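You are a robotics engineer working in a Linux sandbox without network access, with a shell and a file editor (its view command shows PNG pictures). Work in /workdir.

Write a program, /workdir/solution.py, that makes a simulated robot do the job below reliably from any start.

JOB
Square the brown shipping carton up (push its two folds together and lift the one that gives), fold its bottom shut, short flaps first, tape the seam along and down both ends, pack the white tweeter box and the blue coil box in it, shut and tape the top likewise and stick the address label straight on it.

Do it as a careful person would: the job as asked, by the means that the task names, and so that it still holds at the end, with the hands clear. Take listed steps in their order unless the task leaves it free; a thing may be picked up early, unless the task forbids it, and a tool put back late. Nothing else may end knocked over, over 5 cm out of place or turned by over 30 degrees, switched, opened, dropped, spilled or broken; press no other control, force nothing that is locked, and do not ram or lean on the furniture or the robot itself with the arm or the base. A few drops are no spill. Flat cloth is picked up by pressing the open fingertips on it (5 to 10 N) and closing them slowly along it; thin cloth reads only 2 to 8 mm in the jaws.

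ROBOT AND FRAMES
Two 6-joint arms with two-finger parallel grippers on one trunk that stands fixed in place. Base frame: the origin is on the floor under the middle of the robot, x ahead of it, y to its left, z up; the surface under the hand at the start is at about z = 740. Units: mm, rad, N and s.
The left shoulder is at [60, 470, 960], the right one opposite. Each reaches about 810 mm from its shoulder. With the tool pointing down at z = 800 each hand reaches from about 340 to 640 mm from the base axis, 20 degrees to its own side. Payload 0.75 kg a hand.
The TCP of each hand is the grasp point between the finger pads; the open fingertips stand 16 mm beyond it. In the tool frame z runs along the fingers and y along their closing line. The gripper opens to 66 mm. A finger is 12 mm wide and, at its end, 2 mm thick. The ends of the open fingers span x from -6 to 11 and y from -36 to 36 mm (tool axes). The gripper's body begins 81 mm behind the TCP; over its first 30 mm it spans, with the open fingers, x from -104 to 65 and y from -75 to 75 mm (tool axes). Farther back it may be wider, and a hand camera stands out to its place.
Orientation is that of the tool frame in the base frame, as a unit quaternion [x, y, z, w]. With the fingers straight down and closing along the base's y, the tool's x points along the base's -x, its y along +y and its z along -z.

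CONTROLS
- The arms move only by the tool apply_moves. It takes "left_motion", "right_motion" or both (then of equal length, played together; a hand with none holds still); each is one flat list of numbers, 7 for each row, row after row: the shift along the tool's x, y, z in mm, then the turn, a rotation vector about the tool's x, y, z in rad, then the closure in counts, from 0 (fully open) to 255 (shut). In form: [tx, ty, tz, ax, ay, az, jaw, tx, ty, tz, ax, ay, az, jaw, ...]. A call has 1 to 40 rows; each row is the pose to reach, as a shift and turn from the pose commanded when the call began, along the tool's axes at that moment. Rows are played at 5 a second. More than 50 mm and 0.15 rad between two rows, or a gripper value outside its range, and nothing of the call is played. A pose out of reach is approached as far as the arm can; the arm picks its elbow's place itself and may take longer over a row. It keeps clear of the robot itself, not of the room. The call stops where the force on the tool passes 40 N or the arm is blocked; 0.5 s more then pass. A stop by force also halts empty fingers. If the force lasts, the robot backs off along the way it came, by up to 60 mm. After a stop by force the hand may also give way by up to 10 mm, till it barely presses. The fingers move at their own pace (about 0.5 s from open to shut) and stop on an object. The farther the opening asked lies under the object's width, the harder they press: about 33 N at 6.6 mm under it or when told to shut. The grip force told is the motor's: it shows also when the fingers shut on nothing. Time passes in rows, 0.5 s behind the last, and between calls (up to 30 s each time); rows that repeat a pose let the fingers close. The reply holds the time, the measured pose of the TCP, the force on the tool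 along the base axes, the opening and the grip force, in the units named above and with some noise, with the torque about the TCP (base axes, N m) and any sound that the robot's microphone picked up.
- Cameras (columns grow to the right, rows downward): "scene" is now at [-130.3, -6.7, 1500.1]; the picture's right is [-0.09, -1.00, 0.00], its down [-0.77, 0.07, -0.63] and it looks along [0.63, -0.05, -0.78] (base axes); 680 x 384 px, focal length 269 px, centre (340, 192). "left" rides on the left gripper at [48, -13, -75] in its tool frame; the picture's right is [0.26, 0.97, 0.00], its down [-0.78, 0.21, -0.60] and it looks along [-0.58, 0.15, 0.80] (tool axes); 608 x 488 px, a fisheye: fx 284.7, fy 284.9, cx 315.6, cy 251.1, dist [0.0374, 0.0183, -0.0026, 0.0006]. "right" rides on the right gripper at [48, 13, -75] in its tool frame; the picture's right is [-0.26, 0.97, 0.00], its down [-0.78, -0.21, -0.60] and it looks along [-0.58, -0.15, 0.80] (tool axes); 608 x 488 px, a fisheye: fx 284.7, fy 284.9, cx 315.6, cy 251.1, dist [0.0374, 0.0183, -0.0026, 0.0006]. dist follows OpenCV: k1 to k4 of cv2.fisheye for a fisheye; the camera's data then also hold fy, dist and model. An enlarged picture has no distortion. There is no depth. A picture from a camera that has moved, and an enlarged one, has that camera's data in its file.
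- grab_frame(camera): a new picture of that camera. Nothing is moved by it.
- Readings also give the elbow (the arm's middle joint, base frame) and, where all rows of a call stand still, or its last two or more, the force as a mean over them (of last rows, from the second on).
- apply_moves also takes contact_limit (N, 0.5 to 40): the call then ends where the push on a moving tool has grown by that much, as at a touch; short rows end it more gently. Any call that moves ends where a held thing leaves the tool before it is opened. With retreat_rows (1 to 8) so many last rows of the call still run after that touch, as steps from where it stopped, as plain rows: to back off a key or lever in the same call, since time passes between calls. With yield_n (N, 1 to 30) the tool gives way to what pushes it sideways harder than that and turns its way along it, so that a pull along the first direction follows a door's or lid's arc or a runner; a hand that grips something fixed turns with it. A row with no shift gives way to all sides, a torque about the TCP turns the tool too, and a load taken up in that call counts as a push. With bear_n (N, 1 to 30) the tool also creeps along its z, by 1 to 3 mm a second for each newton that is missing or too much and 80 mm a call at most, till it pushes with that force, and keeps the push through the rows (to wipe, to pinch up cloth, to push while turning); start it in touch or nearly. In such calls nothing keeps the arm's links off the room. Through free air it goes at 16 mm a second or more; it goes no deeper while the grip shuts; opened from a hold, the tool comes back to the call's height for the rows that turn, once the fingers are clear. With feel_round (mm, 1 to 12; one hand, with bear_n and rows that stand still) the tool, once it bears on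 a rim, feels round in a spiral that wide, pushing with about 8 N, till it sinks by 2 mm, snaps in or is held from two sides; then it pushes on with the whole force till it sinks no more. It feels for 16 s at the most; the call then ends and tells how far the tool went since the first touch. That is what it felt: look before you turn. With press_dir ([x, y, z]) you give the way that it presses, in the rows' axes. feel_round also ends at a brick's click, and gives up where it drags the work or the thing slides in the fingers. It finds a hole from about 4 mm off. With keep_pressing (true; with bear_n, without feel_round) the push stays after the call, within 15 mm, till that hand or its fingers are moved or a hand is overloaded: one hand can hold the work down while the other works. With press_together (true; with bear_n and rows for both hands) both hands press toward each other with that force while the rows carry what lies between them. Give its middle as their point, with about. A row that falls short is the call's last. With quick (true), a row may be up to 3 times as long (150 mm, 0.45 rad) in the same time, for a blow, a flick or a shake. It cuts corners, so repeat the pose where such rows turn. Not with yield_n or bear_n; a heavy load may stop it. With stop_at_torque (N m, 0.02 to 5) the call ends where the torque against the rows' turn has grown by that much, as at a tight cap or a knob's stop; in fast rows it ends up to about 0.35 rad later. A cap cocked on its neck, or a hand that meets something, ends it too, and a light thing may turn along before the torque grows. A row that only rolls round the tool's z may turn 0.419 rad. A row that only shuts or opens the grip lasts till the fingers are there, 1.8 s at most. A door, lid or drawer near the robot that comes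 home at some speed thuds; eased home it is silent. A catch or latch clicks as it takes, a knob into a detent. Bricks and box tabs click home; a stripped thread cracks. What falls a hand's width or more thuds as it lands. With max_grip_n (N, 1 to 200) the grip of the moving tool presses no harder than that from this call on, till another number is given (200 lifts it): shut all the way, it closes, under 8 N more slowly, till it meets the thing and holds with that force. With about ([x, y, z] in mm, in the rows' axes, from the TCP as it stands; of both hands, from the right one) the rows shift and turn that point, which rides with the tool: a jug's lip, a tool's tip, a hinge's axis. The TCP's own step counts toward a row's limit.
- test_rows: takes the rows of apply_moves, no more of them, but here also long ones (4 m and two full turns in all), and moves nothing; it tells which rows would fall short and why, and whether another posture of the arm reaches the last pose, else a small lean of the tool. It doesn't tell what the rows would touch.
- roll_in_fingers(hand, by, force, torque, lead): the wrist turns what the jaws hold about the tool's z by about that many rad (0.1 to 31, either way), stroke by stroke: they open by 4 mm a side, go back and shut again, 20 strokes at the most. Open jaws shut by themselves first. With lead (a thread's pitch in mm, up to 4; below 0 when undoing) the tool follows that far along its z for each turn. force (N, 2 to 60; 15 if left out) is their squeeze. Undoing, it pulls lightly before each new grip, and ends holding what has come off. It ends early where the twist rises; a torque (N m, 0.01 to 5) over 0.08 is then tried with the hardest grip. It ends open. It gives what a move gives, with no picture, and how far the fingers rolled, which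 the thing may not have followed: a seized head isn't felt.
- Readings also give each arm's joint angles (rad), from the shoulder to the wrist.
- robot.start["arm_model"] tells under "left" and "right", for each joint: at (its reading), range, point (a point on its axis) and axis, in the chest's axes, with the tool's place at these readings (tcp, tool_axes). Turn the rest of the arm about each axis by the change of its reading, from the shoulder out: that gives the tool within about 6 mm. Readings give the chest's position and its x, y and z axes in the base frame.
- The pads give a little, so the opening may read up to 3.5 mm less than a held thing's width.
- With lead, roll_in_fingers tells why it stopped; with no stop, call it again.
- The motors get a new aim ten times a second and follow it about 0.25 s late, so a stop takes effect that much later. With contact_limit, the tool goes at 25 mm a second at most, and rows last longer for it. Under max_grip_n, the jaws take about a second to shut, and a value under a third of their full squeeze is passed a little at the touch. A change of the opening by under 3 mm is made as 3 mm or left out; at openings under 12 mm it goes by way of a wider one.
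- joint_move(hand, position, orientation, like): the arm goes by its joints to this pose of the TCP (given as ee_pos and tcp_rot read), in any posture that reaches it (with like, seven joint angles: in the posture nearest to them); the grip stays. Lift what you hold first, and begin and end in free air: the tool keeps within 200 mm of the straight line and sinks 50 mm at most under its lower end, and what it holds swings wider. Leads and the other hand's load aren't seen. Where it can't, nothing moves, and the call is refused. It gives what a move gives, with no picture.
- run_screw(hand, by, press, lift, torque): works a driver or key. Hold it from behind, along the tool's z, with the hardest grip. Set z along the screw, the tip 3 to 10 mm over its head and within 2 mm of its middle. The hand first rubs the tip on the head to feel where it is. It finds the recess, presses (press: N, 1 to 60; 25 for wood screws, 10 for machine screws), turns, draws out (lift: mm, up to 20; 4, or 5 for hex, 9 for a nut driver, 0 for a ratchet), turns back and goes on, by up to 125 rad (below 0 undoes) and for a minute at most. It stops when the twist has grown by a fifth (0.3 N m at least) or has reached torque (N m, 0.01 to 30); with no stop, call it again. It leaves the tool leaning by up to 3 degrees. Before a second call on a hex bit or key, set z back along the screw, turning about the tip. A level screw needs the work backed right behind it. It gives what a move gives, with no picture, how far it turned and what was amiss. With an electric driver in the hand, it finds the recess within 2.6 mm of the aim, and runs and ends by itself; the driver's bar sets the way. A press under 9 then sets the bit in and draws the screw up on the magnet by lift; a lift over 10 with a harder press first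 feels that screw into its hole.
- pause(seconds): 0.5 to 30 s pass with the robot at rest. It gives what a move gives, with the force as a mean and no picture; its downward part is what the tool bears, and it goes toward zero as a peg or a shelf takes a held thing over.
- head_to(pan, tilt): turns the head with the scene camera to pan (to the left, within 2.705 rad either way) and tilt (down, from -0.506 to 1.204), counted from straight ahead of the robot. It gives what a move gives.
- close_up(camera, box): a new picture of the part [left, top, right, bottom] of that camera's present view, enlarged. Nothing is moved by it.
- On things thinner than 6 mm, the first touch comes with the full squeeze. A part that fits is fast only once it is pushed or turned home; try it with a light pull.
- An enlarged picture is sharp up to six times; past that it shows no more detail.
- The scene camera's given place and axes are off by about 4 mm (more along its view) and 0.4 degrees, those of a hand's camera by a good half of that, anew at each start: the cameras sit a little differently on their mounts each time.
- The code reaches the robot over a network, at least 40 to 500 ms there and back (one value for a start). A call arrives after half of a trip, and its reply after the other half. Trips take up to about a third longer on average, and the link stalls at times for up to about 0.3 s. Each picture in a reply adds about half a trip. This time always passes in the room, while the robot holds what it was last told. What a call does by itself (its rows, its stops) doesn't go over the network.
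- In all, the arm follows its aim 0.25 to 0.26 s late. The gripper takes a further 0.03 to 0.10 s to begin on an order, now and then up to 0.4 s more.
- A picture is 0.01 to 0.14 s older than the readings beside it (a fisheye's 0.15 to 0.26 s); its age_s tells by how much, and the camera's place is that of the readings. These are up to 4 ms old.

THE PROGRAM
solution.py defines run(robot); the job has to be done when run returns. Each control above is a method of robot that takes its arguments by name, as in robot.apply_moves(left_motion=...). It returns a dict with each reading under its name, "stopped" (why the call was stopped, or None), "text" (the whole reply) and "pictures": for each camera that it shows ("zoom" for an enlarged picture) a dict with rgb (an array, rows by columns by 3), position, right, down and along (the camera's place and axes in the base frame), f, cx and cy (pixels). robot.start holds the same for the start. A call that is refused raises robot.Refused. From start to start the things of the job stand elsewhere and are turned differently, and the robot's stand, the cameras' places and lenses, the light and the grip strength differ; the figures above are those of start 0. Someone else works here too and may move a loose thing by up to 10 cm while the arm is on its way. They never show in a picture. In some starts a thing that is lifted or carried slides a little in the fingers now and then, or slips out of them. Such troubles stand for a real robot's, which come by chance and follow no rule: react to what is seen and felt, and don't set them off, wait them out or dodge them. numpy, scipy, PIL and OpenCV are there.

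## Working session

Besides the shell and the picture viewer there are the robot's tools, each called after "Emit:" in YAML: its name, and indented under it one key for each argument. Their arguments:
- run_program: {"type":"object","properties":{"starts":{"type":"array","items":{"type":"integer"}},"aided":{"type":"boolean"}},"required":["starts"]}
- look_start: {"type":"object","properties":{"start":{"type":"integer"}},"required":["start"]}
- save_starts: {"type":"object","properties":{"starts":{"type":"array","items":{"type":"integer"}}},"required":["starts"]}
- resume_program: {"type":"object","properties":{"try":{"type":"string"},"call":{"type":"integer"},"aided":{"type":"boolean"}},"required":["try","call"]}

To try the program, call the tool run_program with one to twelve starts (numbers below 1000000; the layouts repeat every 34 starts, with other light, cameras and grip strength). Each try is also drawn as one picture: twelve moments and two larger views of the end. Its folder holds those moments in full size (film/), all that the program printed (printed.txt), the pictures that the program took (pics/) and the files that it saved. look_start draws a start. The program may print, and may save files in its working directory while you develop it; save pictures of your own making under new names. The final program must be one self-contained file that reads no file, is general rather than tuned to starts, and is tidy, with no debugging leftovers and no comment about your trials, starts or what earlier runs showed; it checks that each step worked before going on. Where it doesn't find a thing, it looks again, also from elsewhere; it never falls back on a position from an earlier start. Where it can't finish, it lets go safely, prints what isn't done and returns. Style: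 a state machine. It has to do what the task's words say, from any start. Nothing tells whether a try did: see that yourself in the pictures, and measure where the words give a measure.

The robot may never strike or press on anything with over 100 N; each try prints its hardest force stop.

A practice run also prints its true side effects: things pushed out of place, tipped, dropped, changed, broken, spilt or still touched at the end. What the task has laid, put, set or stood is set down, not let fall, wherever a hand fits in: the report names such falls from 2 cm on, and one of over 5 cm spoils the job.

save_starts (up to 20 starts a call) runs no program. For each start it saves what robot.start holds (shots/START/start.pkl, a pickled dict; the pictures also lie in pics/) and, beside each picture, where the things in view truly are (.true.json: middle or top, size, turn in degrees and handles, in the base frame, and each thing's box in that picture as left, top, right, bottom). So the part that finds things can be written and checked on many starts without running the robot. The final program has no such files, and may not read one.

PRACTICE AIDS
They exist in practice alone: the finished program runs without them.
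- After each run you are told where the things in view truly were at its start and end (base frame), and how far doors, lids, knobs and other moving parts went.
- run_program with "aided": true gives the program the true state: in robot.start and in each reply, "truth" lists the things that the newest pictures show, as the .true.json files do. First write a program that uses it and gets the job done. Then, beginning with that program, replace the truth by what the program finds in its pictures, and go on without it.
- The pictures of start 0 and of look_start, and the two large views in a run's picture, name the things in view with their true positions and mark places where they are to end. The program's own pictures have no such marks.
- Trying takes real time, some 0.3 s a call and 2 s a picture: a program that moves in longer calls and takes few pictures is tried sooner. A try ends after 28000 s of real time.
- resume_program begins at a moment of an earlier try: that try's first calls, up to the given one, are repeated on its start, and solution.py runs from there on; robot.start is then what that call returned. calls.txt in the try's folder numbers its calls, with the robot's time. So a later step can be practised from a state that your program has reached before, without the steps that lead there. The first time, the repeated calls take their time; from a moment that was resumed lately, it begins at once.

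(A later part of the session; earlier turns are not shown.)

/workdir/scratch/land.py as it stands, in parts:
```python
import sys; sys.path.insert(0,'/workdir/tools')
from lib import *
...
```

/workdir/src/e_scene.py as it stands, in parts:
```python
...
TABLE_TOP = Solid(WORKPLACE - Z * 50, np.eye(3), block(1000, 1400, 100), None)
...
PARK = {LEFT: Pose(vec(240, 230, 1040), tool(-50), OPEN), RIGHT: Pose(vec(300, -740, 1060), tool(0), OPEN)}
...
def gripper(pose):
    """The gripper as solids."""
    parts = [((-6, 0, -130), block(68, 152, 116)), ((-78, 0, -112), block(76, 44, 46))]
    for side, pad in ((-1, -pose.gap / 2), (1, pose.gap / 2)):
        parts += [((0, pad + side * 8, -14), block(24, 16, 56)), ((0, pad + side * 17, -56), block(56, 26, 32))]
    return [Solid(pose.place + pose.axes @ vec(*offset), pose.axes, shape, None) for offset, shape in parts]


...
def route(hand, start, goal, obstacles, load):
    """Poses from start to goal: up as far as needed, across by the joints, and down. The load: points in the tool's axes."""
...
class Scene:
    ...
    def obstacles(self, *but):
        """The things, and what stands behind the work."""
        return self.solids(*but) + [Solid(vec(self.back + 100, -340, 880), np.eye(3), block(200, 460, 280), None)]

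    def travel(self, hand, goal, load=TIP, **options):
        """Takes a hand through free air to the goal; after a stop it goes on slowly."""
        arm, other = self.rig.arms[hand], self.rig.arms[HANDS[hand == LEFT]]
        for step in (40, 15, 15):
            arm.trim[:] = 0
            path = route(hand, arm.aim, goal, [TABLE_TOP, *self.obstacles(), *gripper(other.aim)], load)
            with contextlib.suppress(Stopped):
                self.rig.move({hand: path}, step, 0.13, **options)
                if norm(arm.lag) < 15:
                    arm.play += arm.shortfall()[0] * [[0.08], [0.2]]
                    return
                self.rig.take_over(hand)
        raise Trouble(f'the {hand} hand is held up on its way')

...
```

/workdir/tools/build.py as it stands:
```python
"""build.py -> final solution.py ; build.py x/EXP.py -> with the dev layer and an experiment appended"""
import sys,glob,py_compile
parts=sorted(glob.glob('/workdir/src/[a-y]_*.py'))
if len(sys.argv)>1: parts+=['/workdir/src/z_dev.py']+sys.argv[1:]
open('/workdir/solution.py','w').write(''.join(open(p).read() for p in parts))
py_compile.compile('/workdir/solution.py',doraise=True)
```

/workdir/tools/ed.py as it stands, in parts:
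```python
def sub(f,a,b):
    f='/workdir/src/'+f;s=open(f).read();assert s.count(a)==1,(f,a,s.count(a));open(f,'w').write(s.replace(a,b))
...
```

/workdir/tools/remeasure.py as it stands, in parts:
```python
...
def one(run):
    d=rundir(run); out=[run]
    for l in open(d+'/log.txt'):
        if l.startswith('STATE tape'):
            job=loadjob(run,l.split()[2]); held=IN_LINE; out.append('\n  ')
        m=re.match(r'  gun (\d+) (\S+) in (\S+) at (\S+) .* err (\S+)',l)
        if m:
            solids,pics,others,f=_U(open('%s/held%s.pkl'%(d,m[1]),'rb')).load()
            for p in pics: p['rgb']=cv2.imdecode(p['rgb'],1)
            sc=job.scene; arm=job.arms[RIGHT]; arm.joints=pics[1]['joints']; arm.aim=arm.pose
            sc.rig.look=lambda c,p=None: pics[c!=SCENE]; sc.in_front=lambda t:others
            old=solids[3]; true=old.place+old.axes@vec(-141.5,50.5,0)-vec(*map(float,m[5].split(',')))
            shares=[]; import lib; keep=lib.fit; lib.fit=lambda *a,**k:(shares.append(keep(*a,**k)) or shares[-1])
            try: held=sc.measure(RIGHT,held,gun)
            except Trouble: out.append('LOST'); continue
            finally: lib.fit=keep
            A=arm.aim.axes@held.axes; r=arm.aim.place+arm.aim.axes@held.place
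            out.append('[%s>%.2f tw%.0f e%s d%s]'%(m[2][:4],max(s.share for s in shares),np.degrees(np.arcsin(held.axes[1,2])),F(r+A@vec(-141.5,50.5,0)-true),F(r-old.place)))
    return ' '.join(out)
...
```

```bash
cd /workdir; cat src/g_planner.py
```

```text
# ---------------------------------------------------------------- choosing spots and postures

IN_LINE = Pose(vec(4, -37, 242), np.stack([Z, Y, -X], 1))     # the roller and the gun's axes, in the tool's axes
ROLLER_WAY = [(80, 60, 35), (-20, 45, 25), (-20, 30, 22), (-20, -3, 22), (124, -3, 22), (132, 25, 45), (145, 0, 80),
              (138, -13, 80), (105, -13, 80), (105, -32, 80), (105, 25, 80), (150, 25, 62), (235, 10, 35)]


def grid(*ranges):
    return [vec(*values) for values in itertools.product(*ranges)]


def nearest(spots, values):
    return sorted(spots, key=lambda spot: apart(spot, values))


FLAP_PINCHES = [(0, 50), (12, 50), (24, 50), (33, 45)]
PRESS_POINTS = grid((-155, -80, 0, 80, 155), (-95, 0, 95))
FLAT_SPOTS = grid(range(350, 480, 20), range(-400, -230, 30), [0])
WORK_SPOTS = nearest(grid(range(312, 400, 12), range(-220, -130, 10), (-85, -92, -99)), vec(345, -185, -92))
LABEL_SPOTS = nearest(grid(range(330, 380, 15), (-160, -180, -200), (-100, -90, -80, -70)), WORK_SPOTS[0])
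TURNING_SPOTS = grid((335, 360, 385), (-190, -220, -250), [0])


def body(carton):
    """The standing carton as one solid."""
    return placed(carton, TABLE, [((0, 0, 90), block(LENGTH + 2 * CARD, WIDTH + 2 * CARD, 180), None)])


class Planner:
    """Chooses where the work is done and how the hands are held. Ratings count degrees, or steps of 2 mm."""

    def __init__(self, scene):
        self.scene = scene

    def spare(self, plan, *but):
        """The least room along a plan: for the joints, and between the hands and all but the named things."""
        return min(ease(plan), clearance(swept(plan), self.scene.obstacles(*but)) / 2)

    def free(self, solids, *but):
        """The room between these solids and the robot, or all but the named things."""
        others, points = self.scene.obstacles(*but), skeleton(solids)
        return min(clearance(points, [*others, ROBOT_BODY]), clearance(skeleton(others), solids)) / 2

    def suit(self, planner, options, *but):
        """The plan in which each hand has the option that suits it; with its rating."""
        plans = [planner(*option) for option in options]
        rated = {hand: best((plan[hand] for plan in plans), lambda poses: self.spare({hand: poses}, *but)) for hand in plans[0]}
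        return min(rating for rating, _ in rated.values()), {hand: poses for hand, (_, poses) in rated.items()}

    def sliding(self, start, goal):
        options = itertools.product((15, 22), (90, -90))
        return self.suit(functools.partial(rim_plan, start, goal), options, PARTS_TRAY, *BOXES)

    def dragging(self, start, goal):
        """The right hand slides the flat carton; to turn it, both hands press on it as far apart as they can."""
        def pressing(hand, points):
            options = itertools.product(points, (-60, -85) if hand == LEFT else (80,), (35, 43), (90, -90))
            plans = (drag_plan(hand, start, goal, *option) for option in options)
            return best(plans, lambda plan: self.spare(plan, CARTON), 5)

        if abs(goal[2] - start[2]) < 5:
            return pressing(RIGHT, [vec(0, 0)])
        frames = [Frame(start + (goal - start) * share) for share in (0, 0.33, 0.66, 1)]
        points = [point for point in PRESS_POINTS if min(frame(*point)[0] for frame in frames) > max(self.scene.front + 15, 255)]
        near = min(points, key=lambda point: max(norm(frame(*point) - SHOULDER[LEFT]) for frame in frames), default=vec(0, 0))
        left = pressing(LEFT, [near])
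        if left[0] < 0:
            return left
        right = pressing(RIGHT, sorted((point for point in points if 170 < norm(point - near) < 320), key=lambda point: -norm(point - near)))
        return min(left[0], right[0]), {**left[1], **(right[1] or {})}

    def squaring(self, lying):
        return self.suit(functools.partial(square_plan, lying), itertools.product((0, 20, 35), (41, 35)), CARTON)

    def raising(self, lying, goal, on_flaps):
        return self.suit(functools.partial(raise_plan, lying, goal, on_flaps), FLAP_PINCHES, CARTON)

    def short_flaps(self, carton, on_flaps):
        return self.suit(functools.partial(short_flap_plan, carton, on_flaps), [(28,), (35,)], CARTON)

    def long_flaps(self, carton, on_flaps):
        return self.suit(functools.partial(long_flap_plan, carton, on_flaps), [()], CARTON)

    def carrying(self, start, goal, on_flaps):
        options = itertools.product((33, 44), (0, 30), (0, 180))
        return self.suit(functools.partial(carry_plan, start, goal, 120 if on_flaps else 85), options, CARTON)

    def tipping(self, carton, lying):
        options = itertools.product((33, 38), (45, 30, 15, 5), (90, -90))
        return self.suit(functools.partial(tip_plan, carton, lying), options, CARTON)

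    def arming(self, values):
        return self.suit(functools.partial(gun_plan, values), [()], TAPE_GUN)

    def fetching(self, values, roll):
        """The way to take up the gun wherever it lies."""
        return self.suit(functools.partial(gun_plan, values, roll), [(None,), (110,), (180,), (250,), (320,), (30,)], TAPE_GUN)

    def shoving(self, values, home):
        """The way to slide the gun toward its place, as far as it goes."""
        start, (tape, _, plate, *_) = values[:3], resting_gun(values)
        grips = [grip for grip in itertools.product((0, 20, -20), (0, 20, 35, -35), (0, -15, -25, 25, 45), (0, 180))
                 if clearance(skeleton([tape, plate]), gripper(shove_plan(start, start, *grip)[RIGHT][1])) > 3]

        def plan(share):
            way = vec(*(home - start)[:2], wrap(home[2] - start[2])) * share
            passed = min(self.free(resting_gun([*start + way * gone, *values[3:]]), TAPE_GUN) for gone in (0.5, 1))
            rating, shove = self.suit(functools.partial(shove_plan, start, start + way), grips, TAPE_GUN)
            return min(rating + 1.5, passed + 5), shove

        return best(map(plan, (1, 0.6, 0.3)), lambda rated: rated[0], 2)[1]

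    def toppling(self, values):
        """The way to tip the upright gun over: onto its plate, if it can be taken up from there."""
        frame, solids = Frame(values), resting_gun(values)

        def plan(side):
            fall, edge = turn(frame.u, 90 * side), at(solids[0].place, TABLE) - frame.v * side * 24
            tape, handle, *rest = (solid._replace(place=edge + fall @ (solid.place - edge), axes=fall @ solid.axes) for solid in solids)
            fetch = max(self.fetching(at(handle.place, azimuth(handle.axes[:, 0])), roll)[0] for roll in (0, 180))
            options = [(0, 35), (35, 40), (-35, 40), (0, 20), (70, 35), (-70, 35), (0, 0), (180, 0)]
            rating, push = self.suit(functools.partial(topple_plan, edge, -frame.v * side), options, TAPE_GUN)
            landing = min(self.free([tape, handle, *rest], TAPE_GUN) + 10, (tape.place[0] - self.scene.front) / 2)
            return min(rating, landing, max(fetch, 0.5)), push

        return best(map(plan, (1, -1)), lambda rated: rated[0], 4)[1]

    def packing(self, name, values, carton, floor):
        options = itertools.product((20, 15), (90, -90))
        return self.suit(functools.partial(pack_plan, name, values, carton, floor), options, CARTON, PARTS_TRAY, *BOXES)

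    def peeling(self, values, swing, roll, *solids):
        """The way to take the label, clear of these solids in place of the carton."""
        def rating(plan):
            return min(self.spare(plan, FEEDER, CARTON), clearance(swept(plan), [ROBOT_BODY, *solids]) / 2)

        return best((peel_plan(values, swing, roll, tilt) for tilt in (55, 47, 40)), rating)

    def stands(self, carton):
        """The room for the standing carton; it may overhang the table a little."""
        return min(self.free(body(carton), CARTON), (carton[0] - self.scene.front - 35) / 2)

    def tray_room(self, start, goal):
        def ratings():
            extent = skeleton(tray(goal))
            yield min(self.scene.left + 45 - extent[:, 1].max(), extent[:, 0].min() - self.scene.front + 45) / 2
            for share in (1, 0.66, 0.33):
                yield self.free(tray(start + (goal - start) * share), PARTS_TRAY, *BOXES) * 2
            yield self.sliding(start, goal)[0]

        return least(ratings())

    def tray_away(self, start):
        """The spot farthest to the left that the tray can be slid to."""
        far = 15 - skeleton(tray(start))[:, 1].min()
        spots = [start + vec(x, y, 0) for y in np.arange(far, 20, -12) for x in (0, -20)]
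        rating, spot = best(spots, lambda goal: self.tray_room(start, goal), 6)
        return spot if rating > 0 else start

    def pinch_room(self, lying):
        return best(FLAP_PINCHES, lambda pinch: ease(part(raise_plan(lying, lying, True, *pinch), 0, 4)))[0]

    def flat_room(self, flat):
        """The room to square the flat carton at this spot, and to take it up from there. The left arm is a firm stop
        only along its reach."""
        def ratings():
            yield 31 - abs(flat[2] - azimuth(Frame(flat)(-FLAT_LENGTH / 2) - SHOULDER[LEFT]))
            yield (flat[0] - self.scene.front - 70) / 2
            yield self.free(flat_carton(flat), CARTON)
            yield self.free(lying_carton(opened(flat, 134)), CARTON)
            yield self.pinch_room(opened(flat, 90))
            yield self.squaring(opened(flat, 0))[0]

        return least(ratings())

    def flat_spot(self, flat):
        spots = grid(range(330, 480, 20), range(-420, -260, 20), (-88, -80, -72, -64, flat[2]))
        return choose(nearest(spots, flat), self.flat_room, 'square the carton')

    def work_room(self, carton, on_flaps):
        """The room to fold and tape the carton at this spot."""
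        def ratings():
            yield 30 - abs(carton[2] + 90)
            yield self.stands(carton)
            yield self.long_flaps(carton, on_flaps)[0]
            yield self.short_flaps(carton, on_flaps)[0]
            for pivot in (turn(Y, -2), turn(Y, 13)):
                yield ease(roller_plan(carton, on_flaps, Pose(pivot @ IN_LINE.place, pivot @ IN_LINE.axes), ROLLER_WAY))

        return least(ratings())

    def standing_spot(self, lying, on_flaps):
        """Where the lying carton is stood: at the next work's spot, or as near to that as the hand carries it."""
        wanted = vec(max(345, self.scene.front + 60), -290, -90)
        if on_flaps:
            wanted = choose(WORK_SPOTS, lambda spot: self.work_room(spot, True), 'fold and tape the carton')
        spots = [wanted] + nearest(grid(range(325, 400, 20), range(-290, -170, 20), [-90]), wanted)
        return choose(spots, lambda spot: least((self.stands(spot), self.raising(lying, spot, on_flaps)[0])), 'stand the carton up', 3)

    def stroke(self, start, goal, spots, model, planner):
        """Where the carton's next move ends: at the goal, else turned as far as can be, at a spot to go on from."""
        def ratings(begin, end):
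            yield (end[0] - self.scene.front - 35) / 2
            for share in (1, 0.75, 0.5, 0.25):
                yield self.free(model(begin + (end - begin) * share), CARTON) * 2 + leeway
            yield planner(begin, end)[0]

        def rating(end):
            rated = least(ratings(start, end))
            if rated < 0 or end is goal:
                return rated + 2 * (rated > 0)
            onward = goal if abs(goal[2] - end[2]) < 1 else end + Z * np.clip(goal[2] - end[2], -30, 30)
            return min(rated, max(least(ratings(end - Z * way * 3, onward)), 0.1))

        turning, leeway = abs(goal[2] - start[2]), max(0, 6 - self.free(model(start), CARTON) * 2)
        way = np.sign(goal[2] - start[2])
        ends = [at(spot, start[2] + way * angle) for angle in (*np.arange(min(turning, 100), 0, -10), 0) for spot in nearest(spots, goal)]
        return choose([goal] * int(turning < 95) + [end for end in ends if apart(end, start) > 20], rating, 'move the carton', 3)

    def lying_spot(self, carton):
        """Where the carton is laid over, to be taken up by its other end; with that spot's rating."""
        def ratings(lying):
            yield (lying[0] - self.scene.front - 105) / 2
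            yield self.free(lying_carton(lying, True), CARTON)
            yield self.pinch_room(lying)
            yield self.tipping(carton, lying)[0]

        spots = nearest(grid(range(360, 460, 20), range(-240, -150, 20), (-90, -100)), carton + X * 60)
        return best((np.r_[spot, 90] for spot in spots[:25]), lambda spot: least(ratings(spot)), 4)

    def laying(self, spot, held, roll):
        return best((lay_plan(spot, held, roll, tilt) for tilt in (49, 54, 43)), ease, 2)

    def labelling(self, carton, feeder, pinches):
        """The pinch with room to take the label beside the carton and to lay it on, even if it turns in the fingers;
        with its rating."""
        def ratings(swing, roll):
            yield self.peeling(feeder, swing, roll, *shut_carton(carton))[0] - 2
            for slip in (-4, 4, -13, 13):
                rating = self.laying(label_spot(carton), pinched(swing + slip, roll), roll)[0] + 3
                yield rating if abs(slip) < 5 else max(rating, 0.5)

        return best(pinches, lambda pinch: least(ratings(*pinch)), 4)

    def pinches(self, feeder):
        """The straightest ways, as swing and roll, to take the label."""
        pinches = itertools.product((0, -10, 10, -20, -30), (90, -90))
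        return list(itertools.islice((pinch for pinch in pinches if self.peeling(feeder, *pinch)[0] > 3), 4))

    def tray_near(self, start, carton):
        """The nearest spot for the tray at which the right hand can take the boxes that are left."""
        def ratings(goal):
            for name in set(BOXES) & set(self.scene.things):
                rating, plan = self.packing(name, self.scene.things[name].values + goal - start, carton, TABLE)
                yield min(rating, clearance(swept(part(plan, 0, 4)), body(carton)) / 2)
            if goal is not start:
                yield self.tray_room(start, goal)

        spots = nearest([start + vec(x, y, 0) for y in range(-240, 100, 15) for x in (0, -20, -40)], start)
        return choose([start, *spots], lambda goal: least(ratings(goal)) + 3 * (goal is start), 'take the boxes', 5)
```

```bash
cd /workdir/tools; python3 - <<'E'
from ed import *
sub(E,'''            path = route(hand, arm.aim, goal, [TABLE_TOP, *self.obstacles(), *gripper(other.aim)], load)
''','''            way = functools.partial(route, hand, obstacles=[TABLE_TOP, *self.obstacles(), *gripper(other.aim)], load=load)
            try:
                path = way(arm.aim, goal)
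            except Trouble:
                path = way(arm.aim, PARK[hand]) + way(PARK[hand]._replace(gap=arm.aim.gap), goal)
''')
E
cd ..; sed -i 's/path = way(arm.aim, PARK\[hand\]) + way(PARK\[hand\]._replace(gap=arm.aim.gap), goal)/path = way(arm.aim, aside) + way(aside, goal)/; s/^            except Trouble:\n                path = way(arm.aim, aside)//' src/e_scene.py
python3 - <<'E'
import sys; sys.path.insert(0,'/workdir/tools')
import os; os.chdir('/workdir/tools')
from ed import *
sub(E,'''            except Trouble:
                path = way(arm.aim, aside)''','''            except Trouble:
                aside = PARK[hand]._replace(gap=arm.aim.gap)
                path = way(arm.aim, aside)''')
E
grep -n "def travel" -A 20 src/e_scene.py; python3 tools/build.py x/b.py; tools/mockall.sh 3 7; cat src/d_rig.py
```

```text
112:    def travel(self, hand, goal, load=TIP, **options):
113-        """Takes a hand through free air to the goal; after a stop it goes on slowly."""
114-        arm, other = self.rig.arms[hand], self.rig.arms[HANDS[hand == LEFT]]
115-        for step in (40, 15, 15):
116-            arm.trim[:] = 0
117-            way = functools.partial(route, hand, obstacles=[TABLE_TOP, *self.obstacles(), *gripper(other.aim)], load=load)
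118-            try:
119-                path = way(arm.aim, goal)
120-            except Trouble:
121-                aside = PARK[hand]._replace(gap=arm.aim.gap)
122-                path = way(arm.aim, aside) + way(aside, goal)
123-            with contextlib.suppress(Stopped):
124-                self.rig.move({hand: path}, step, 0.13, **options)
125-                if norm(arm.lag) < 15:
126-                    arm.play += arm.shortfall()[0] * [[0.08], [0.2]]
127-                    return
128-                self.rig.take_over(hand)
129-        raise Trouble(f'the {hand} hand is held up on its way')
130-
131-    def park(self, *hands):
132-        for hand in hands:
ok3(371) ok7(367) 


# ---------------------------------------------------------------- the robot

SCENE = 'scene'
SHOULDER_LIFT = np.eye(6)[1]


class Stopped(Trouble):
    """The robot ended a move early."""


def corrected(picture, errors):
    """The picture with its camera's true place. Errors: six joint offsets, then the mount's shift and turn."""
    read = true = Pose(np.zeros(3), np.eye(3))
    if picture['camera'] in HANDS:
        read, true = (forward(picture['camera'], picture['joints'] + offsets) for offsets in (0, errors[:6]))
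    place, axes = picture['given']
    right, down, along = (true.axes @ matrix(errors[9:]) @ read.axes.T @ axes).T
    return {**picture, 'position': true.place + true.axes @ (read.axes.T @ (place - read.place) + errors[6:9]),
            'right': right, 'down': down, 'along': along}


class Arm:
    """One arm: the pose wanted (aim), the pose sent for it, and where the hand has got to."""

    def __init__(self, hand, reply):
        self.hand, self.errors = hand, np.zeros(12)
        self.play = vec((0.12, 1.1, 0.38, 0.1, 0.2, 0.18), (0, -0.5, -0.1, 0, -0.1, 0))     # friction and sag
        self.read(reply)
        self.restart(OPEN)

    def read(self, reply):
        self.joints = np.delete(reply[self.hand + '_joint angles'], 2)
        self.gap, self.force = reply[self.hand + '_finger_gap'], vec(*reply[self.hand + '_ft_force'])
        self.reading = vec(*reply[self.hand + '_ee_pos']), vec(*reply[self.hand + '_tcp_rot'])

    def restart(self, gap):
        """After a stop the robot counts its rows from where the hand is."""
        self.aim, self.sent = self.pose._replace(gap=gap), forward(self.hand, self.joints)
        self.slack, self.trim = np.zeros(6), np.zeros((2, 6))

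    def recalibrate(self, errors):
        self.aim = forward(self.hand, inverse(self.hand, self.aim) + (errors - self.errors)[:6])._replace(gap=self.aim.gap)
        self.errors = errors

    @property
    def pose(self):
        return forward(self.hand, self.joints + self.errors[:6])

    @property
    def tip(self):
        return self.pose.place + self.pose.axes @ TIP

    @property
    def lag(self):
        return self.pose.place - self.aim.place

    @property
    def holds(self):
        return self.aim.gap == 0 and self.gap > 1.5

    def command(self, pose):
        """Takes a new aim, and gives the pose to send for it: one that leads by the joints' friction and sag."""
        q = inverse(self.hand, pose)
        travel = np.degrees(q - inverse(self.hand, self.aim))
        self.aim, self.slack = pose, np.clip(self.slack + np.clip(travel / 0.12, -1.2, 1.2), -1, 1)
        far = (norm(wrist(self.hand, pose)[:2]) - 450) / 100
        friction, sag = self.play + self.trim + np.outer((0.2, -0.3), SHOULDER_LIFT) * far
        lead = np.radians(self.slack * friction + sag)
        return forward(self.hand, q + lead - self.errors[:6])._replace(gap=pose.gap)

    def shortfall(self):
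        """The friction and the sag that would explain what the hand, at rest in free air, misses its aim by."""
        miss = np.clip(np.degrees(inverse(self.hand, self.aim) - self.joints - self.errors[:6]), -1, 1)
        return vec(self.slack, np.ones(6)) * miss * (np.abs(self.slack) > 0.9), miss


class Rig:
    """The robot's controls, in the base frame and calibrated."""

    def __init__(self, robot):
        self.robot = robot
        self.arms = {hand: Arm(hand, robot.start) for hand in HANDS}
        self.casts = {camera: colour_cast(picture) for camera, picture in robot.start['pictures'].items()}
        self.head_errors, self.view = np.zeros(12), None

    def call(self, control, **arguments):
        try:
            reply = getattr(self.robot, control)(**arguments)
        except self.robot.Refused as refusal:
            raise Trouble(f'{control} was refused: {refusal}') from None
        if 'left_joint angles' in reply:
            for arm in self.arms.values():
                arm.read(reply)
        return reply

    def take_over(self, hand):
        """A small move by the joints makes the robot count its rows from where the hand is."""
        place, rotation = self.arms[hand].reading
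        place = place + Z * 10 + unit(at(SHOULDER[hand] - place, 0)) * 30
        self.call('joint_move', hand=hand, position=place.tolist(), orientation=rotation.tolist())
        self.arms[hand].restart(self.arms[hand].aim.gap)

    def wait(self, seconds):
        for part in np.diff(np.linspace(0, seconds, int(np.ceil(seconds / 30)) + 1)):
            self.call('pause', seconds=float(part))

    def move(self, plan, step=12.0, angle=0.1, rest=2, **options):
        """Takes each hand of the plan through its poses, in time with the other, and rests there for some rows."""
        aims = {hand: [self.arms[hand].aim] for hand in plan}
        for goals in zip(*plan.values()):
            n = max(steps(aims[hand][-1], goal, step, angle) for hand, goal in zip(plan, goals))
            for path, goal in zip(aims.values(), goals):
                start = path[-1]
                goal = goal._replace(gap=start.gap) if goal.gap is None else goal
                path += [between(start, goal, k / n) for k in range(1, n + 1)]
        for hand, path in aims.items():
            limit = min(room(hand, path[0]), 0) - 3
            check(all(room(hand, pose) > limit for pose in path[1:]), f'the {hand} hand cannot follow its path')
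        rows = {hand: [self.arms[hand].sent] for hand in plan}
        for poses in list(zip(*aims.values()))[1:]:
            goals = [self.arms[hand].command(pose) for hand, pose in zip(plan, poses)]
            n = max(steps(path[-1], goal, 48, 0.145) for path, goal in zip(rows.values(), goals))
            for path, goal in zip(rows.values(), goals):
                path += [between(path[-1], goal, k / n) for k in range(1, n + 1)]
        rows = {hand: path[1:] + path[-1:] * rest for hand, path in rows.items()}
        for first in range(0, len(rows[hand]), 40):
            self.send({hand: path[first:first + 40] for hand, path in rows.items()}, options)

    def send(self, rows, options):
        motions = {}
        for hand, path in rows.items():
            place, axes, _ = self.arms[hand].sent
            motions[hand + '_motion'] = [float(x) for pose in path for x in (
                *(axes.T @ (pose.place - place)), *rotvec(axes.T @ pose.axes), round(255 * (1 - pose.gap / OPEN)))]
        reply = self.call('apply_moves', **motions, **options)
        short = re.search(r'(\w+) hand out of reach.*?row (\d+)(?:.*?short by ([\d.]+) mm)?', reply['text'])
        for hand, arm in self.arms.items():
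            if reply['stopped'] or short and hand in rows:
                arm.restart(rows[hand][-1].gap if hand in rows else arm.aim.gap)
        if reply['stopped']:
            raise Stopped(reply['stopped'])
        for hand, path in rows.items():
            self.arms[hand].sent = path[int(short[2]) - 1 if short else -1]
        if short:       # the robot counts its next rows from as far as the arm could go
            arm = self.arms[short[1]]
            arm.sent = shifted(arm.sent, -unit(wrist(arm.hand, arm.sent)) * float(short[3] or 0))
            raise Stopped(short[0])

    def carry(self, hand, poses, **options):
        """Takes a hand that holds something through the poses; after a stop it goes on from where it is."""
        arm, path = self.arms[hand], filled([self.arms[hand].aim, *poses])[1:]
        for _ in range(2):
            with contextlib.suppress(Stopped):
                return self.move({hand: poses}, **options)
            check(arm.holds, f'the {hand} hand has lost what it held')
            poses = path[np.argmin([norm(pose.place - arm.aim.place) for pose in path]):]
        self.move({hand: poses}, **options)

    def shift(self, hand, by, gap=None, **options):
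        self.move({hand: [shifted(self.arms[hand].aim, by, gap)]}, **options)

    def grip(self, hand, gap, force=200):
        """Opens or shuts the fingers, and gives the opening that they have come to."""
        self.shift(hand, 0, gap, rest=7, max_grip_n=force)
        return self.arms[hand].gap

    def settle(self, *hands):
        for _ in range(3):
            off = [self.arms[hand] for hand in hands if norm(self.arms[hand].lag) > 1.5]
            if not off:
                break
            for arm in off:
                change, miss = arm.shortfall()
                arm.trim += 0.4 * change
                arm.slack = np.where(np.abs(miss) > 0.12, np.sign(miss), arm.slack)
            self.move({arm.hand: [arm.aim] for arm in off})

    def advance(self, hand, way, distance, lag=4.0, step=3.0, stall=0.6, against=None, level=None):
        """Moves a hand along the way till it stalls, missing that share of each step, and has fallen behind by `lag`;
        gives how far, or None. What a hand that it presses against gives way counts too. Till they touch, the
        fingertips are kept at the `level`."""
        def behind():
            return ((self.arms[against].lag if against else 0) - self.arms[hand].lag) @ way

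        if way[2] < -0.9:       # near its shoulder an arm is much stiffer upward
            give = (norm((self.arms[hand].tip - SHOULDER[hand])[:2]) / 450) ** 2 / 2.5
            step, lag = min(step, 10 * give), min(lag, 17 * give)
        free = behind()
        for gone in np.arange(step, distance + step, step):
            before = behind()
            rise = 0.6 * np.clip(level - self.arms[hand].tip[2], -3, 3) if level and before - free < 1 else 0
            self.shift(hand, way * step + Z * rise, rest=1)
            if gone == step or behind() - before < stall * step:
                free = behind()
            if behind() - free > lag or self.arms[hand].force[2] > 28:
                return gone
        return None

    def turn_head(self, pan, tilt):
        self.call('head_to', pan=pan, tilt=tilt)
        self.view = self.look(SCENE)

    def look(self, camera, points=None):
        """A calibrated picture; the scene camera zooms in on the points."""
        if points is None or camera != SCENE:
            picture = self.call('grab_frame', camera=camera)['pictures'][camera]
        else:
            pixels, size = project(self.view, points), vec(*self.view['rgb'].shape[1::-1])
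            half = size / 2 * np.clip((np.ptp(pixels, axis=0) + 24) / size, 1 / 5, 1).max()
            middle = np.clip((pixels.min(0) + pixels.max(0)) / 2, half, size - half)
            box = [int(round(x)) for x in (*(middle - half), *(middle + half))]
            picture = self.call('close_up', camera=camera, box=box)['pictures']['zoom']
        axes = np.stack([picture['right'], picture['down'], picture['along']], 1)
        picture = {**picture, 'camera': camera, 'cast': self.casts[camera], 'given': (vec(*picture['position']), axes), 'maps': {}}
        if camera == SCENE:
            return corrected(picture, self.head_errors)
        return corrected({**picture, 'joints': self.arms[camera].joints}, self.arms[camera].errors)
```

```bash
cd /workdir; cat src/z_dev.py; cat x/full.py
```

```text
# ---------------------------------------------------------------- development layer
import pickle, time, io, types, os
np.set_printoptions(precision=0, suppress=True, linewidth=200)
TRUTH = {}
DEV = dict(resume=None, stop=None, verbose=(), tries=1, state=None, patch=None)
G = globals(); lying_gun = resting_gun
def slim(p): return {**p, 'maps': {}}
def F(v): return ','.join('%.0f' % x for x in np.ravel(v))
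LOG = []
def log(*a):
    line = ' '.join(str(x) for x in a); LOG.append(line)
    open('log.txt', 'a').write(line + '\n')
_call = Rig.call
def _counted(self, control, **kw):
    r = _call(self, control, **kw)
    self.calls = getattr(self, 'calls', 0) + 1
    if 'out of reach' in r.get('text', ''): log('  TEXT', self.calls, [l for l in r['text'].split('\n') if 'out of reach' in l])
    self.last = {k: v for k, v in r.items() if k.endswith('force') or k == 'clock'}
    if r.get('truth'):
        for t in r['truth']: TRUTH[t['name'].replace('brown shipping carton', 'C').strip()] = t
    return r
Rig.call = _counted
class _P(pickle.Pickler):
    def persistent_id(s, o):
        if o is s.robot: return 'ROBOT'
        if isinstance(o, (type, types.FunctionType)) and G.get(getattr(o, '__name__', '')) is o: return o.__name__
class _U(pickle.Unpickler):
    def persistent_load(s, k): return s.robot if k == 'ROBOT' else G[k]
def save(job, name):
    if job.rig.view: job.rig.view = slim(job.rig.view)
    with open(name, 'wb') as f: p = _P(f); p.robot = job.rig.robot; p.dump(job)
def load(robot, name):
    with open(name, 'rb') as f: u = _U(f); u.robot = robot; return u.load()
def truth_line():
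    T = TRUTH; s = ' '.join('%s%s=%.0f' % (k.split()[1][0], k.split()[2][0], t['now']) for k, t in sorted(T.items()) if 'now' in t and k[0] == 'C' and abs(t['now']) > 1.5)
    if 'C' in T: s += ' C %s y%.0f t%.0f' % (F(T['C']['centre']), T['C']['yaw'], T['C']['tilt'])
    if 'C inside' in T: s += ' I %s' % F(T['C inside']['top'])
    return s
_move = Rig.move
def peek(rig):
    TRUTH.clear(); c = JOB[0].things[CARTON]; rig.look(SCENE, c.corners + Z * 20); log('     T', rig.calls, truth_line())
JOB = []
def _logged_move(self, plan, *a, **k):
    n = len(next(iter(plan.values())))
    if JOB[0].entering in DEV.get('trace', ()) and n > 1 and not a and type(self.robot).__name__ != 'Mock':
        for i in range(n): _logged_move(self, part(plan, i, i + 1), **k); peek(self)
        return
    try: _move(self, plan, *a, **k)
    except Trouble as e: log('  !', self.calls, str(e)[:110]); raise
    finally:
        if not getattr(self, 'quiet', 0):
            log('  m', self.calls, *['%s %s lag %s g%.0f F%s' % (h[0], F(self.arms[h].pose.place + self.arms[h].pose.axes @ TIP), F(self.arms[h].lag), self.arms[h].gap, F(self.last.get(h + '_ft_force', 0))) for h in plan])
Rig.move = _logged_move
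_advance = Rig.advance
def _logged_advance(self, hand, *a, **k):
    self.quiet = 1
    try: r = _advance(self, hand, *a, **k)
    finally: self.quiet = 0
    log('  adv', self.calls, r, *['%s %s lag %s F%s' % (h[0], F(self.arms[h].pose.place + self.arms[h].pose.axes @ TIP), F(self.arms[h].lag), F(self.last.get(h + '_ft_force', 0))) for h in (hand, k.get('against')) if h])
    return r
Rig.advance = _logged_advance
_match = Scene.match
def _logged_match(self, thing, pictures, *a):
    f = _match(self, thing, pictures, *a); name = [k for k, t in self.things.items() if t is thing]
    log('  see', self.rig.calls, name[0][:6] if name else '', F(f.values), '%.2f/%d' % (f.share, f.count), truth_line() if name == [CARTON] else ''); TRUTH.clear()
    save_fit(self, thing, pictures, f)
    return f
def save_fit(self, thing, pictures, f):
    with open('fit%d.pkl' % self.rig.calls, 'wb') as o:
        p = _P(o); p.robot = self.rig.robot; p.dump((thing, [{**slim(q), 'rgb': cv2.imencode('.png', q['rgb'])[1]} for q in pictures], self.in_front(thing), f))
Scene.match = _logged_match
_measure = Scene.measure
def _logged_measure(self, hand, held, solids_at):
    G['fit'] = (lambda *a, **k: FITS.append((a, _fit(*a, **k))) or FITS[-1][1])
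    try: held = _measure(self, hand, held, solids_at); return held
    finally:
        G['fit'] = _fit; aim, h = self.rig.arms[hand].aim, held; A = aim.axes @ h.axes; r = aim.place + aim.axes @ h.place; (a, f) = FITS.pop()
        s = '  %s %d %.2f/%d in %s at %s lean %.0f side %.0f' % (solids_at.__name__, self.rig.calls, f.share, f.count, F(h.place), F(r), np.degrees(np.arccos(-A[2, 0])), np.degrees(np.arcsin(A[2, 2 if hand == RIGHT else 1])))
        g = TRUTH.get('red tape gun') if hand == RIGHT else None
        if g: s += ' err %s' % F(r + A @ vec(-141.5, 50.5, 0) - g['centre'])
        if hand == LEFT: g = TRUTH.get('address label', {}); s += ' az %.1f T %s %s %s' % (wrap(azimuth(A[:, 1]), 180), g.get('centre'), g.get('yaw'), g.get('tilt'))
        log(s); solids, pics = a[0](f.values)
        with open('held%d.pkl' % self.rig.calls, 'wb') as o:
            p = _P(o); p.robot = self.rig.robot; p.dump((solids, [{**slim(q), 'rgb': cv2.imencode('.png', q['rgb'])[1]} for q in pics], a[3], f))
_fit, FITS = fit, []
Scene.measure = _logged_measure
class Halt(BaseException): pass
_let_go = Job.let_go
def _counted_let_go(self):
    import sys, traceback
    if not isinstance(sys.exc_info()[1], Trouble): print('BUG', traceback.format_exc()[-600:])
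    _let_go(self); DEV['tries'] -= 1
    if DEV['tries'] <= 0: raise Halt
Job.let_go = _counted_let_go
def _wrap(name):
    f = getattr(Job, name)
    @functools.wraps(f)
    def state(self):
        self.entered = getattr(self, 'entered', 0) + 1
        key = '%s%s' % (name, '' if self.on_flaps else '2'); n = self.rig.calls = getattr(self.rig, 'calls', 0)
        self.entering = name; save(self, 'm%d.pkl' % n)
        log('STATE', key, n, 't=%.0f' % getattr(self.rig, 'last', {}).get('clock', 0)); print(key, n, end=' | ')
        if DEV['stop'] and key in DEV['stop'] and self.entered > self.first: raise Halt
        return f(self)
    setattr(Job, name, state)
def states():
    import re
    return [k for k in 'survey make_room lay_out push_open take_fold raise_fold find_carton overbend stand_up fold_short fold_long hold_flaps take_gun tape check_tape lay_over pack take_label lay_label press_label tidy_up find_label find_gun topple_gun fetch_gun shove_gun'.split() + DEV.get('more', []) if hasattr(Job, k)]
def mock_up(robot):
    V, edges = pickle.load(open('/workdir/scratch/layouts.pkl', 'rb'))[robot.number]
    M = {CARTON: flat_carton, PARTS_TRAY: tray, 'white': functools.partial(box, 'white'), 'blue': functools.partial(box, 'blue'), TAPE_GUN: resting_gun, FEEDER: feeder}
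    def survey(self): self.things.update({k: Thing(m, V[k]) for k, m in M.items()}); self.front, self.left, self.back = edges
    def soft(ok, what):
        if not ok and any(w in what for w in ('no room', 'reach', 'cannot follow', 'free way', 'come to its')): raise Trouble(what)
    Scene.survey = survey; Scene.calibrate = lambda s: None; Scene.glance = lambda s, *a, **k: True; G['check'] = soft
    def adv(self, hand, way, distance, *a, **k):
        d = 22 if k.get('against') or k.get('level') else min(14, distance) if distance < 60 else 40
        self.shift(hand, way * d); return d
    Rig.advance = adv; Scene.measure = lambda s, hand, held, m: held; G['save'] = lambda *a: None
    for k, v in DEV.get('mock', {}).items(): setattr(Job, k, v)
_wrapped = []
def run(robot):
    open('log.txt', 'w')
    if not _wrapped: _wrapped.extend(_wrap(k) for k in states())
    if (type(robot).__name__ == 'Mock'): mock_up(robot)
    if DEV.get('marks') and not (type(robot).__name__ == 'Mock'):
        def miss(m):
            j = load(robot, '/workdir/runs/' + m + '.pkl')
            return sum(norm(j.arms[h].reading[0] - robot.start[h + '_ee_pos']) for h in HANDS)
        m = min(DEV['marks'], key=miss); DEV.update(resume=m, **DEV['marks'][m]); print(m, 'miss %.1f' % miss(m))
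    if DEV['resume'] and not (type(robot).__name__ == 'Mock'):
        job = load(robot, '/workdir/runs/' + DEV['resume'] + '.pkl'); job.entered -= 1
        for arm in job.arms.values():
            arm.read(robot.start)
            if not hasattr(arm, 'play'): arm.play, arm.trim = vec((0.12, 1.1, 0.38, 0.1, 0.2, 0.18), (0, -0.5, -0.1, 0, -0.1, 0)), np.zeros((2, 6))
        if not hasattr(job.rig, 'casts'): job.rig.casts = {c: colour_cast({'rgb': cv2.imread('/workdir/runs/%s/pics/000_%s.png' % (DEV['resume'].split('/')[0], c))[:, :, ::-1].copy()}) for c in (SCENE, *HANDS)}
        if not hasattr(job, 'stroked'):
            job.stroked, job.way_down = False, None
            for k, t in job.things.items():
                t.kept = 4 if getattr(t.model, 'func', 0) is lying_carton else 3
                if getattr(t.model, 'func', 0) is standing_carton: t.values, t.spread = np.delete(t.values, 3), np.delete(t.spread, 3)
                if t.model is shut_carton: t.values, t.spread = t.values[:3], t.spread[:3]
            if job.gun_home is None: job.gun_home = job.things[TAPE_GUN].values.copy()
            if job.held_gun: job.way_down = gun_plan(job.gun_home)[RIGHT][::-1]
        for t in job.things.values():
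            if getattr(t.model, 'func', 0) is standing_carton and len(t.values) == 7: t.values, t.spread = np.r_[t.values, 90], np.r_[t.spread, 5]
        state = getattr(job, DEV['state'] or job.entering)
    else: job = Job(robot); state = job.survey
    JOB[:] = [job]
    job.first = getattr(job, 'entered', 0) + 1
    if DEV['patch']: DEV['patch'](job)
    try: job.run(state)
    except Halt: pass
    print('calls', job.rig.calls)
DEV.update(tries=5)
```

```bash
cd /workdir; echo "DEV.update(tries=9)" > x/full.py; python3 tools/build.py x/full.py
```

```text
(no output)
```

Emit:
run_program:
  starts: [205,206,210,211,212,214,215,216,217,218,219,220]
  aided: true

```text
start 205: the program ran to its end; ended at 2102 s after 876 calls; force stops 0; side effects: none; picture: runs/129_start205/film.png
truly, at the start (base frame, mm): brown shipping carton middle [382.0, -320.0, 742.0], turned 16.0 degrees; white tweeter box middle [317.0, 2.0, 769.0], turned -77.0 degrees; brown shipping carton inside top [394.0, -363.0, 818.0], turned 16.0 degrees; blue coil box middle [341.0, -84.0, 765.0], turned -73.0 degrees; address label middle [487.0, 66.0, 815.0], turned -92.0 degrees; orange parts tray middle [329.0, -41.0, 746.0], turned -75.0 degrees; brown shipping carton left bottom flap middle [371.0, -411.0, 748.0], turned to 0.0 degrees (shut 90.0, open 0.0); brown shipping carton front bottom flap middle [406.0, -405.0, 742.0], turned to 0.0 degrees (shut 90.0, open 0.0); brown shipping carton left wall middle [348.0, -329.0, 748.0], turned to 2.0 degrees (shut 90.0, open 0.0); brown shipping carton left top flap middle [325.0, -248.0, 748.0], turned to 0.0 degrees (shut 90.0, open 0.0); brown shipping carton front top flap middle [357.0, -234.0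, 742.0], turned to 0.0 degrees (shut 90.0, open 0.0); brown shipping carton back bottom flap middle [550.0, -364.0, 751.0], turned to 0.0 degrees (shut 90.0, open 0.0); brown shipping carton back wall middle [526.0, -279.0, 751.0], turned to 178.0 degrees (shut 90.0, open 0.0); label feeder middle [513.0, 65.0, 777.0], turned -92.0 degrees; brown shipping carton back top flap middle [502.0, -193.0, 751.0], turned to 0.0 degrees (shut 90.0, open 0.0); red tape gun middle [479.0, -657.0, 769.0], turned 0.0 degrees
truly, at the end (base frame, mm): brown shipping carton middle [452.0, -252.0, 792.0], turned -88.0 degrees; address label middle [351.0, -261.0, 845.0], turned -178.0 degrees; red tape gun middle [481.0, -661.0, 769.0], turned -2.0 degrees; orange parts tray middle [330.0, -40.0, 746.0], turned -77.0 degrees; label feeder middle [513.0, 64.0, 777.0], turned -92.0 degrees; lid middle [-130.0, -730.0, 973.0], turned 90.0 degrees
truly, parts that move: brown shipping carton left bottom flap turns from 90 (shut) to 0 (open) degrees: 0 at the start, 0 to 152.8 on the way, 89.7 at the end; brown shipping carton front bottom flap turns from 90 (shut) to 0 (open) degrees: 0 at the start, 0 to 90.3 on the way, 90 at the end; brown shipping carton left wall turns from 90 (shut) to 0 (open) degrees: 2 at the start, 2 to 135 on the way, 89.1 at the end; brown shipping carton left top flap turns from 90 (shut) to 0 (open) degrees: 0 at the start, 0 to 160 on the way, 89.9 at the end; brown shipping carton front top flap turns from 90 (shut) to 0 (open) degrees: 0 at the start, -3.6 to 90.4 on the way, 90.1 at the end; brown shipping carton back bottom flap turns from 90 (shut) to 0 (open) degrees: 0 at the start, -22.4 to 90.3 on the way, 90 at the end; brown shipping carton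 back wall turns from 90 (shut) to 0 (open) degrees: 178 at the start, 45 to 178 on the way, 90.9 at the end; brown shipping carton back top flap turns from 90 (shut) to 0 (open) degrees: 0 at the start, -14.9 to 90.3 on the way, 90.2 at the end
survey 0 | make_room 61 | lay_out 89 | push_open 154 | raise_fold 191 | overbend 193 | stand_up 213 | fold_short 236 | fold_long 250 | hold_flaps 266 | take_gun 286 | tape 299 | check_tape 322 | hold_flaps 325 | take_gun 406 | tape 419 | check_tape 441 | lay_over 444 | stand_up2 470 | pack2 497 | pack2 535 | fold_short2 551 | fold_long2 589 | hold_flaps2 608 | take_gun2 632 | tape2 645 | check_tape2 667 | hold_flaps2 670 | take_gun2 748 | tape2 761 | check_tape2 783 | take_label2 786 | lay_label2 801 | press_label2 827 | tidy_up2 856 | The job is done.
calls 876

start 206: the program ran to its end; ended at 2263 s after 924 calls; force stops 0; side effects: none; picture: runs/129_start206/film.png
truly, at the start (base frame, mm): brown shipping carton middle [478.0, -288.0, 742.0], turned -83.0 degrees; white tweeter box middle [444.0, 1.0, 769.0], turned 75.0 degrees; brown shipping carton inside top [434.0, -293.0, 818.0], turned -83.0 degrees; blue coil box middle [465.0, 89.0, 765.0], turned 79.0 degrees; address label middle [606.0, -27.0, 815.0], turned -103.0 degrees; orange parts tray middle [454.0, 45.0, 746.0], turned 77.0 degrees; brown shipping carton back bottom flap middle [409.0, -448.0, 751.0], turned to 0.0 degrees (shut 90.0, open 0.0); brown shipping carton back wall middle [497.0, -437.0, 751.0], turned to 178.0 degrees (shut 90.0, open 0.0); brown shipping carton front bottom flap middle [390.0, -299.0, 742.0], turned to 0.0 degrees (shut 90.0, open 0.0); brown shipping carton left bottom flap middle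 [390.0, -264.0, 748.0], turned to 0.0 degrees (shut 90.0, open 0.0); brown shipping carton left wall middle [474.0, -253.0, 748.0], turned to 2.0 degrees (shut 90.0, open 0.0); brown shipping carton back top flap middle [585.0, -426.0, 751.0], turned to 0.0 degrees (shut 90.0, open 0.0); label feeder middle [632.0, -32.0, 777.0], turned -103.0 degrees; brown shipping carton front top flap middle [567.0, -277.0, 742.0], turned to 0.0 degrees (shut 90.0, open 0.0); brown shipping carton left top flap middle [558.0, -242.0, 748.0], turned to 0.0 degrees (shut 90.0, open 0.0); red tape gun middle [518.0, -627.0, 769.0], turned -11.0 degrees
truly, at the end (base frame, mm): brown shipping carton middle [450.0, -163.0, 792.0], turned -82.0 degrees; address label middle [347.0, -174.0, 845.0], turned -170.0 degrees; lid middle [-30.0, -730.0, 973.0], turned 90.0 degrees; spray can middle [-30.0, -730.0, 889.0], turned 90.0 degrees; brown shipping carton left wall middle [358.0, -65.0, 792.0], turned to 88.9 degrees (shut 90.0, open 0.0); red tape gun middle [527.0, -631.0, 769.0], turned -12.0 degrees; brown shipping carton left top flap middle [364.0, -102.0, 839.0], turned to 89.9 degrees (shut 90.0, open 0.0); orange parts tray middle [453.0, 43.0, 746.0], turned 76.0 degrees; glue bottle middle [-30.0, -930.0, 887.0], turned -180.0 degrees
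truly, parts that move: brown shipping carton back bottom flap turns from 90 (shut) to 0 (open) degrees: 0 at the start, -31.3 to 90.3 on the way, 90 at the end; brown shipping carton back wall turns from 90 (shut) to 0 (open) degrees: 178 at the start, 45 to 178 on the way, 91.1 at the end; brown shipping carton front bottom flap turns from 90 (shut) to 0 (open) degrees: 0 at the start, 0 to 90.3 on the way, 90 at the end; brown shipping carton left bottom flap turns from 90 (shut) to 0 (open) degrees: 0 at the start, 0 to 157.2 on the way, 89.7 at the end; brown shipping carton left wall turns from 90 (shut) to 0 (open) degrees: 2 at the start, 2 to 135 on the way, 88.9 at the end; brown shipping carton back top flap turns from 90 (shut) to 0 (open) degrees: 0 at the start, -30.8 to 90.3 on the way, 90.2 at the end; brown shipping carton front top flap turns from 90 (shut) to 0 (open) degrees: 0 at the start, -1.5 to 90.3 on the way, 90 at the end; brown shipping carton left top flap turns from 90 (shut) to 0 (open) degrees: 0 at the start, -0.7 to 155.2 on the way, 89.9 at the end
survey 0 | make_room 61 | make_room: the left hand has lost what it held
make_room 84 | lay_out 111 | push_open 136 | raise_fold 172 | overbend 174 | stand_up 192 | fold_short 220 | fold_long 236 | hold_flaps 258 | take_gun 282 | tape 293 | check_tape 315 | hold_flaps 318 | take_gun 417 | tape 427 | check_tape 449 | lay_over 452 | stand_up2 479 | pack2 506 | pack2 541 | fold_short2 558 | fold_long2 614 | hold_flaps2 634 | take_gun2 659 | tape2 672 | check_tape2 694 | hold_flaps2 697 | take_gun2 780 | tape2 791 | check_tape2 813 | take_label2 816 | lay_label2 854 | press_label2 882 | tidy_up2 910 | The job is done.
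calls 924

start 210: the program ran to its end; ended at 2147 s after 870 calls; force stops 0; side effects: none; picture: runs/129_start210/film.png
truly, at the start (base frame, mm): brown shipping carton middle [436.0, -279.0, 742.0], turned -93.0 degrees; white tweeter box middle [407.0, 59.0, 769.0], turned -96.0 degrees; brown shipping carton inside top [391.0, -277.0, 818.0], turned -93.0 degrees; blue coil box middle [401.0, -31.0, 765.0], turned -92.0 degrees; address label middle [547.0, 42.0, 815.0], turned -82.0 degrees; orange parts tray middle [404.0, 14.0, 746.0], turned -94.0 degrees; brown shipping carton left wall middle [438.0, -244.0, 748.0], turned to 2.0 degrees (shut 90.0, open 0.0); brown shipping carton back wall middle [427.0, -429.0, 751.0], turned to 178.0 degrees (shut 90.0, open 0.0); brown shipping carton front bottom flap middle [347.0, -274.0, 742.0], turned to 0.0 degrees (shut 90.0, open 0.0); brown shipping carton left bottom flap middle [353.0, -239.0, 748.0], turned to 0.0 degrees (shut 90.0, open 0.0); brown shipping carton back bottom flap middle [338.0, -423.0, 751.0], turned to 0.0 degrees (shut 90.0, open 0.0); brown shipping carton left top flap middle [523.0, -249.0, 748.0], turned to 0.0 degrees (shut 90.0, open 0.0); brown shipping carton front top flap middle [525.0, -285.0, 742.0], turned to 0.0 degrees (shut 90.0, open 0.0); brown shipping carton back top flap middle [516.0, -434.0, 751.0], turned to 0.0 degrees (shut 90.0, open 0.0); label feeder middle [573.0, 45.0, 777.0], turned -82.0 degrees; carton leaflet middle [778.0, -282.0, 873.0], turned -83.0 degrees
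truly, at the end (base frame, mm): brown shipping carton middle [426.0, -193.0, 792.0], turned -95.0 degrees; address label middle [326.0, -187.0, 845.0], turned 175.0 degrees; red tape gun middle [467.0, -700.0, 769.0], turned 23.0 degrees; lid middle [-80.0, -730.0, 973.0], turned 90.0 degrees; orange parts tray middle [409.0, 17.0, 746.0], turned -94.0 degrees; brown shipping carton left wall middle [359.0, -76.0, 792.0], turned to 88.8 degrees (shut 90.0, open 0.0); brown shipping carton left top flap middle [356.0, -115.0, 839.0], turned to 90.0 degrees (shut 90.0, open 0.0); spray can middle [-80.0, -730.0, 889.0], turned 90.0 degrees
truly, parts that move: brown shipping carton left wall turns from 90 (shut) to 0 (open) degrees: 2 at the start, 2 to 135 on the way, 88.8 at the end; brown shipping carton back wall turns from 90 (shut) to 0 (open) degrees: 178 at the start, 45 to 178 on the way, 91.2 at the end; brown shipping carton front bottom flap turns from 90 (shut) to 0 (open) degrees: 0 at the start, -0.1 to 90.3 on the way, 90 at the end; brown shipping carton left bottom flap turns from 90 (shut) to 0 (open) degrees: 0 at the start, 0 to 160.8 on the way, 89.7 at the end; brown shipping carton back bottom flap turns from 90 (shut) to 0 (open) degrees: 0 at the start, -30.6 to 90.3 on the way, 90 at the end; brown shipping carton left top flap turns from 90 (shut) to 0 (open) degrees: 0 at the start, 0 to 156.6 on the way, 90 at the end; brown shipping carton front top flap turns from 90 (shut) to 0 (open) degrees: 0 at the start, -1.1 to 90.3 on the way, 90 at the end; brown shipping carton back top flap turns from 90 (shut) to 0 (open) degrees: 0 at the start, -30.8 to 90.3 on the way, 90.3 at the end
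survey 0 | make_room 61 | lay_out 90 | push_open 125 | raise_fold 159 | overbend 161 | stand_up 185 | fold_short 212 | fold_long 226 | hold_flaps 243 | take_gun 264 | tape 277 | check_tape 299 | hold_flaps 302 | take_gun 380 | tape 393 | check_tape 415 | lay_over 418 | stand_up2 442 | pack2 470 | pack2 508 | fold_short2 525 | fold_long2 585 | hold_flaps2 605 | take_gun2 627 | tape2 640 | check_tape2 662 | hold_flaps2 665 | take_gun2 744 | tape2 757 | check_tape2 779 | take_label2 782 | lay_label2 797 | press_label2 823 | tidy_up2 855 | The job is done.
calls 870

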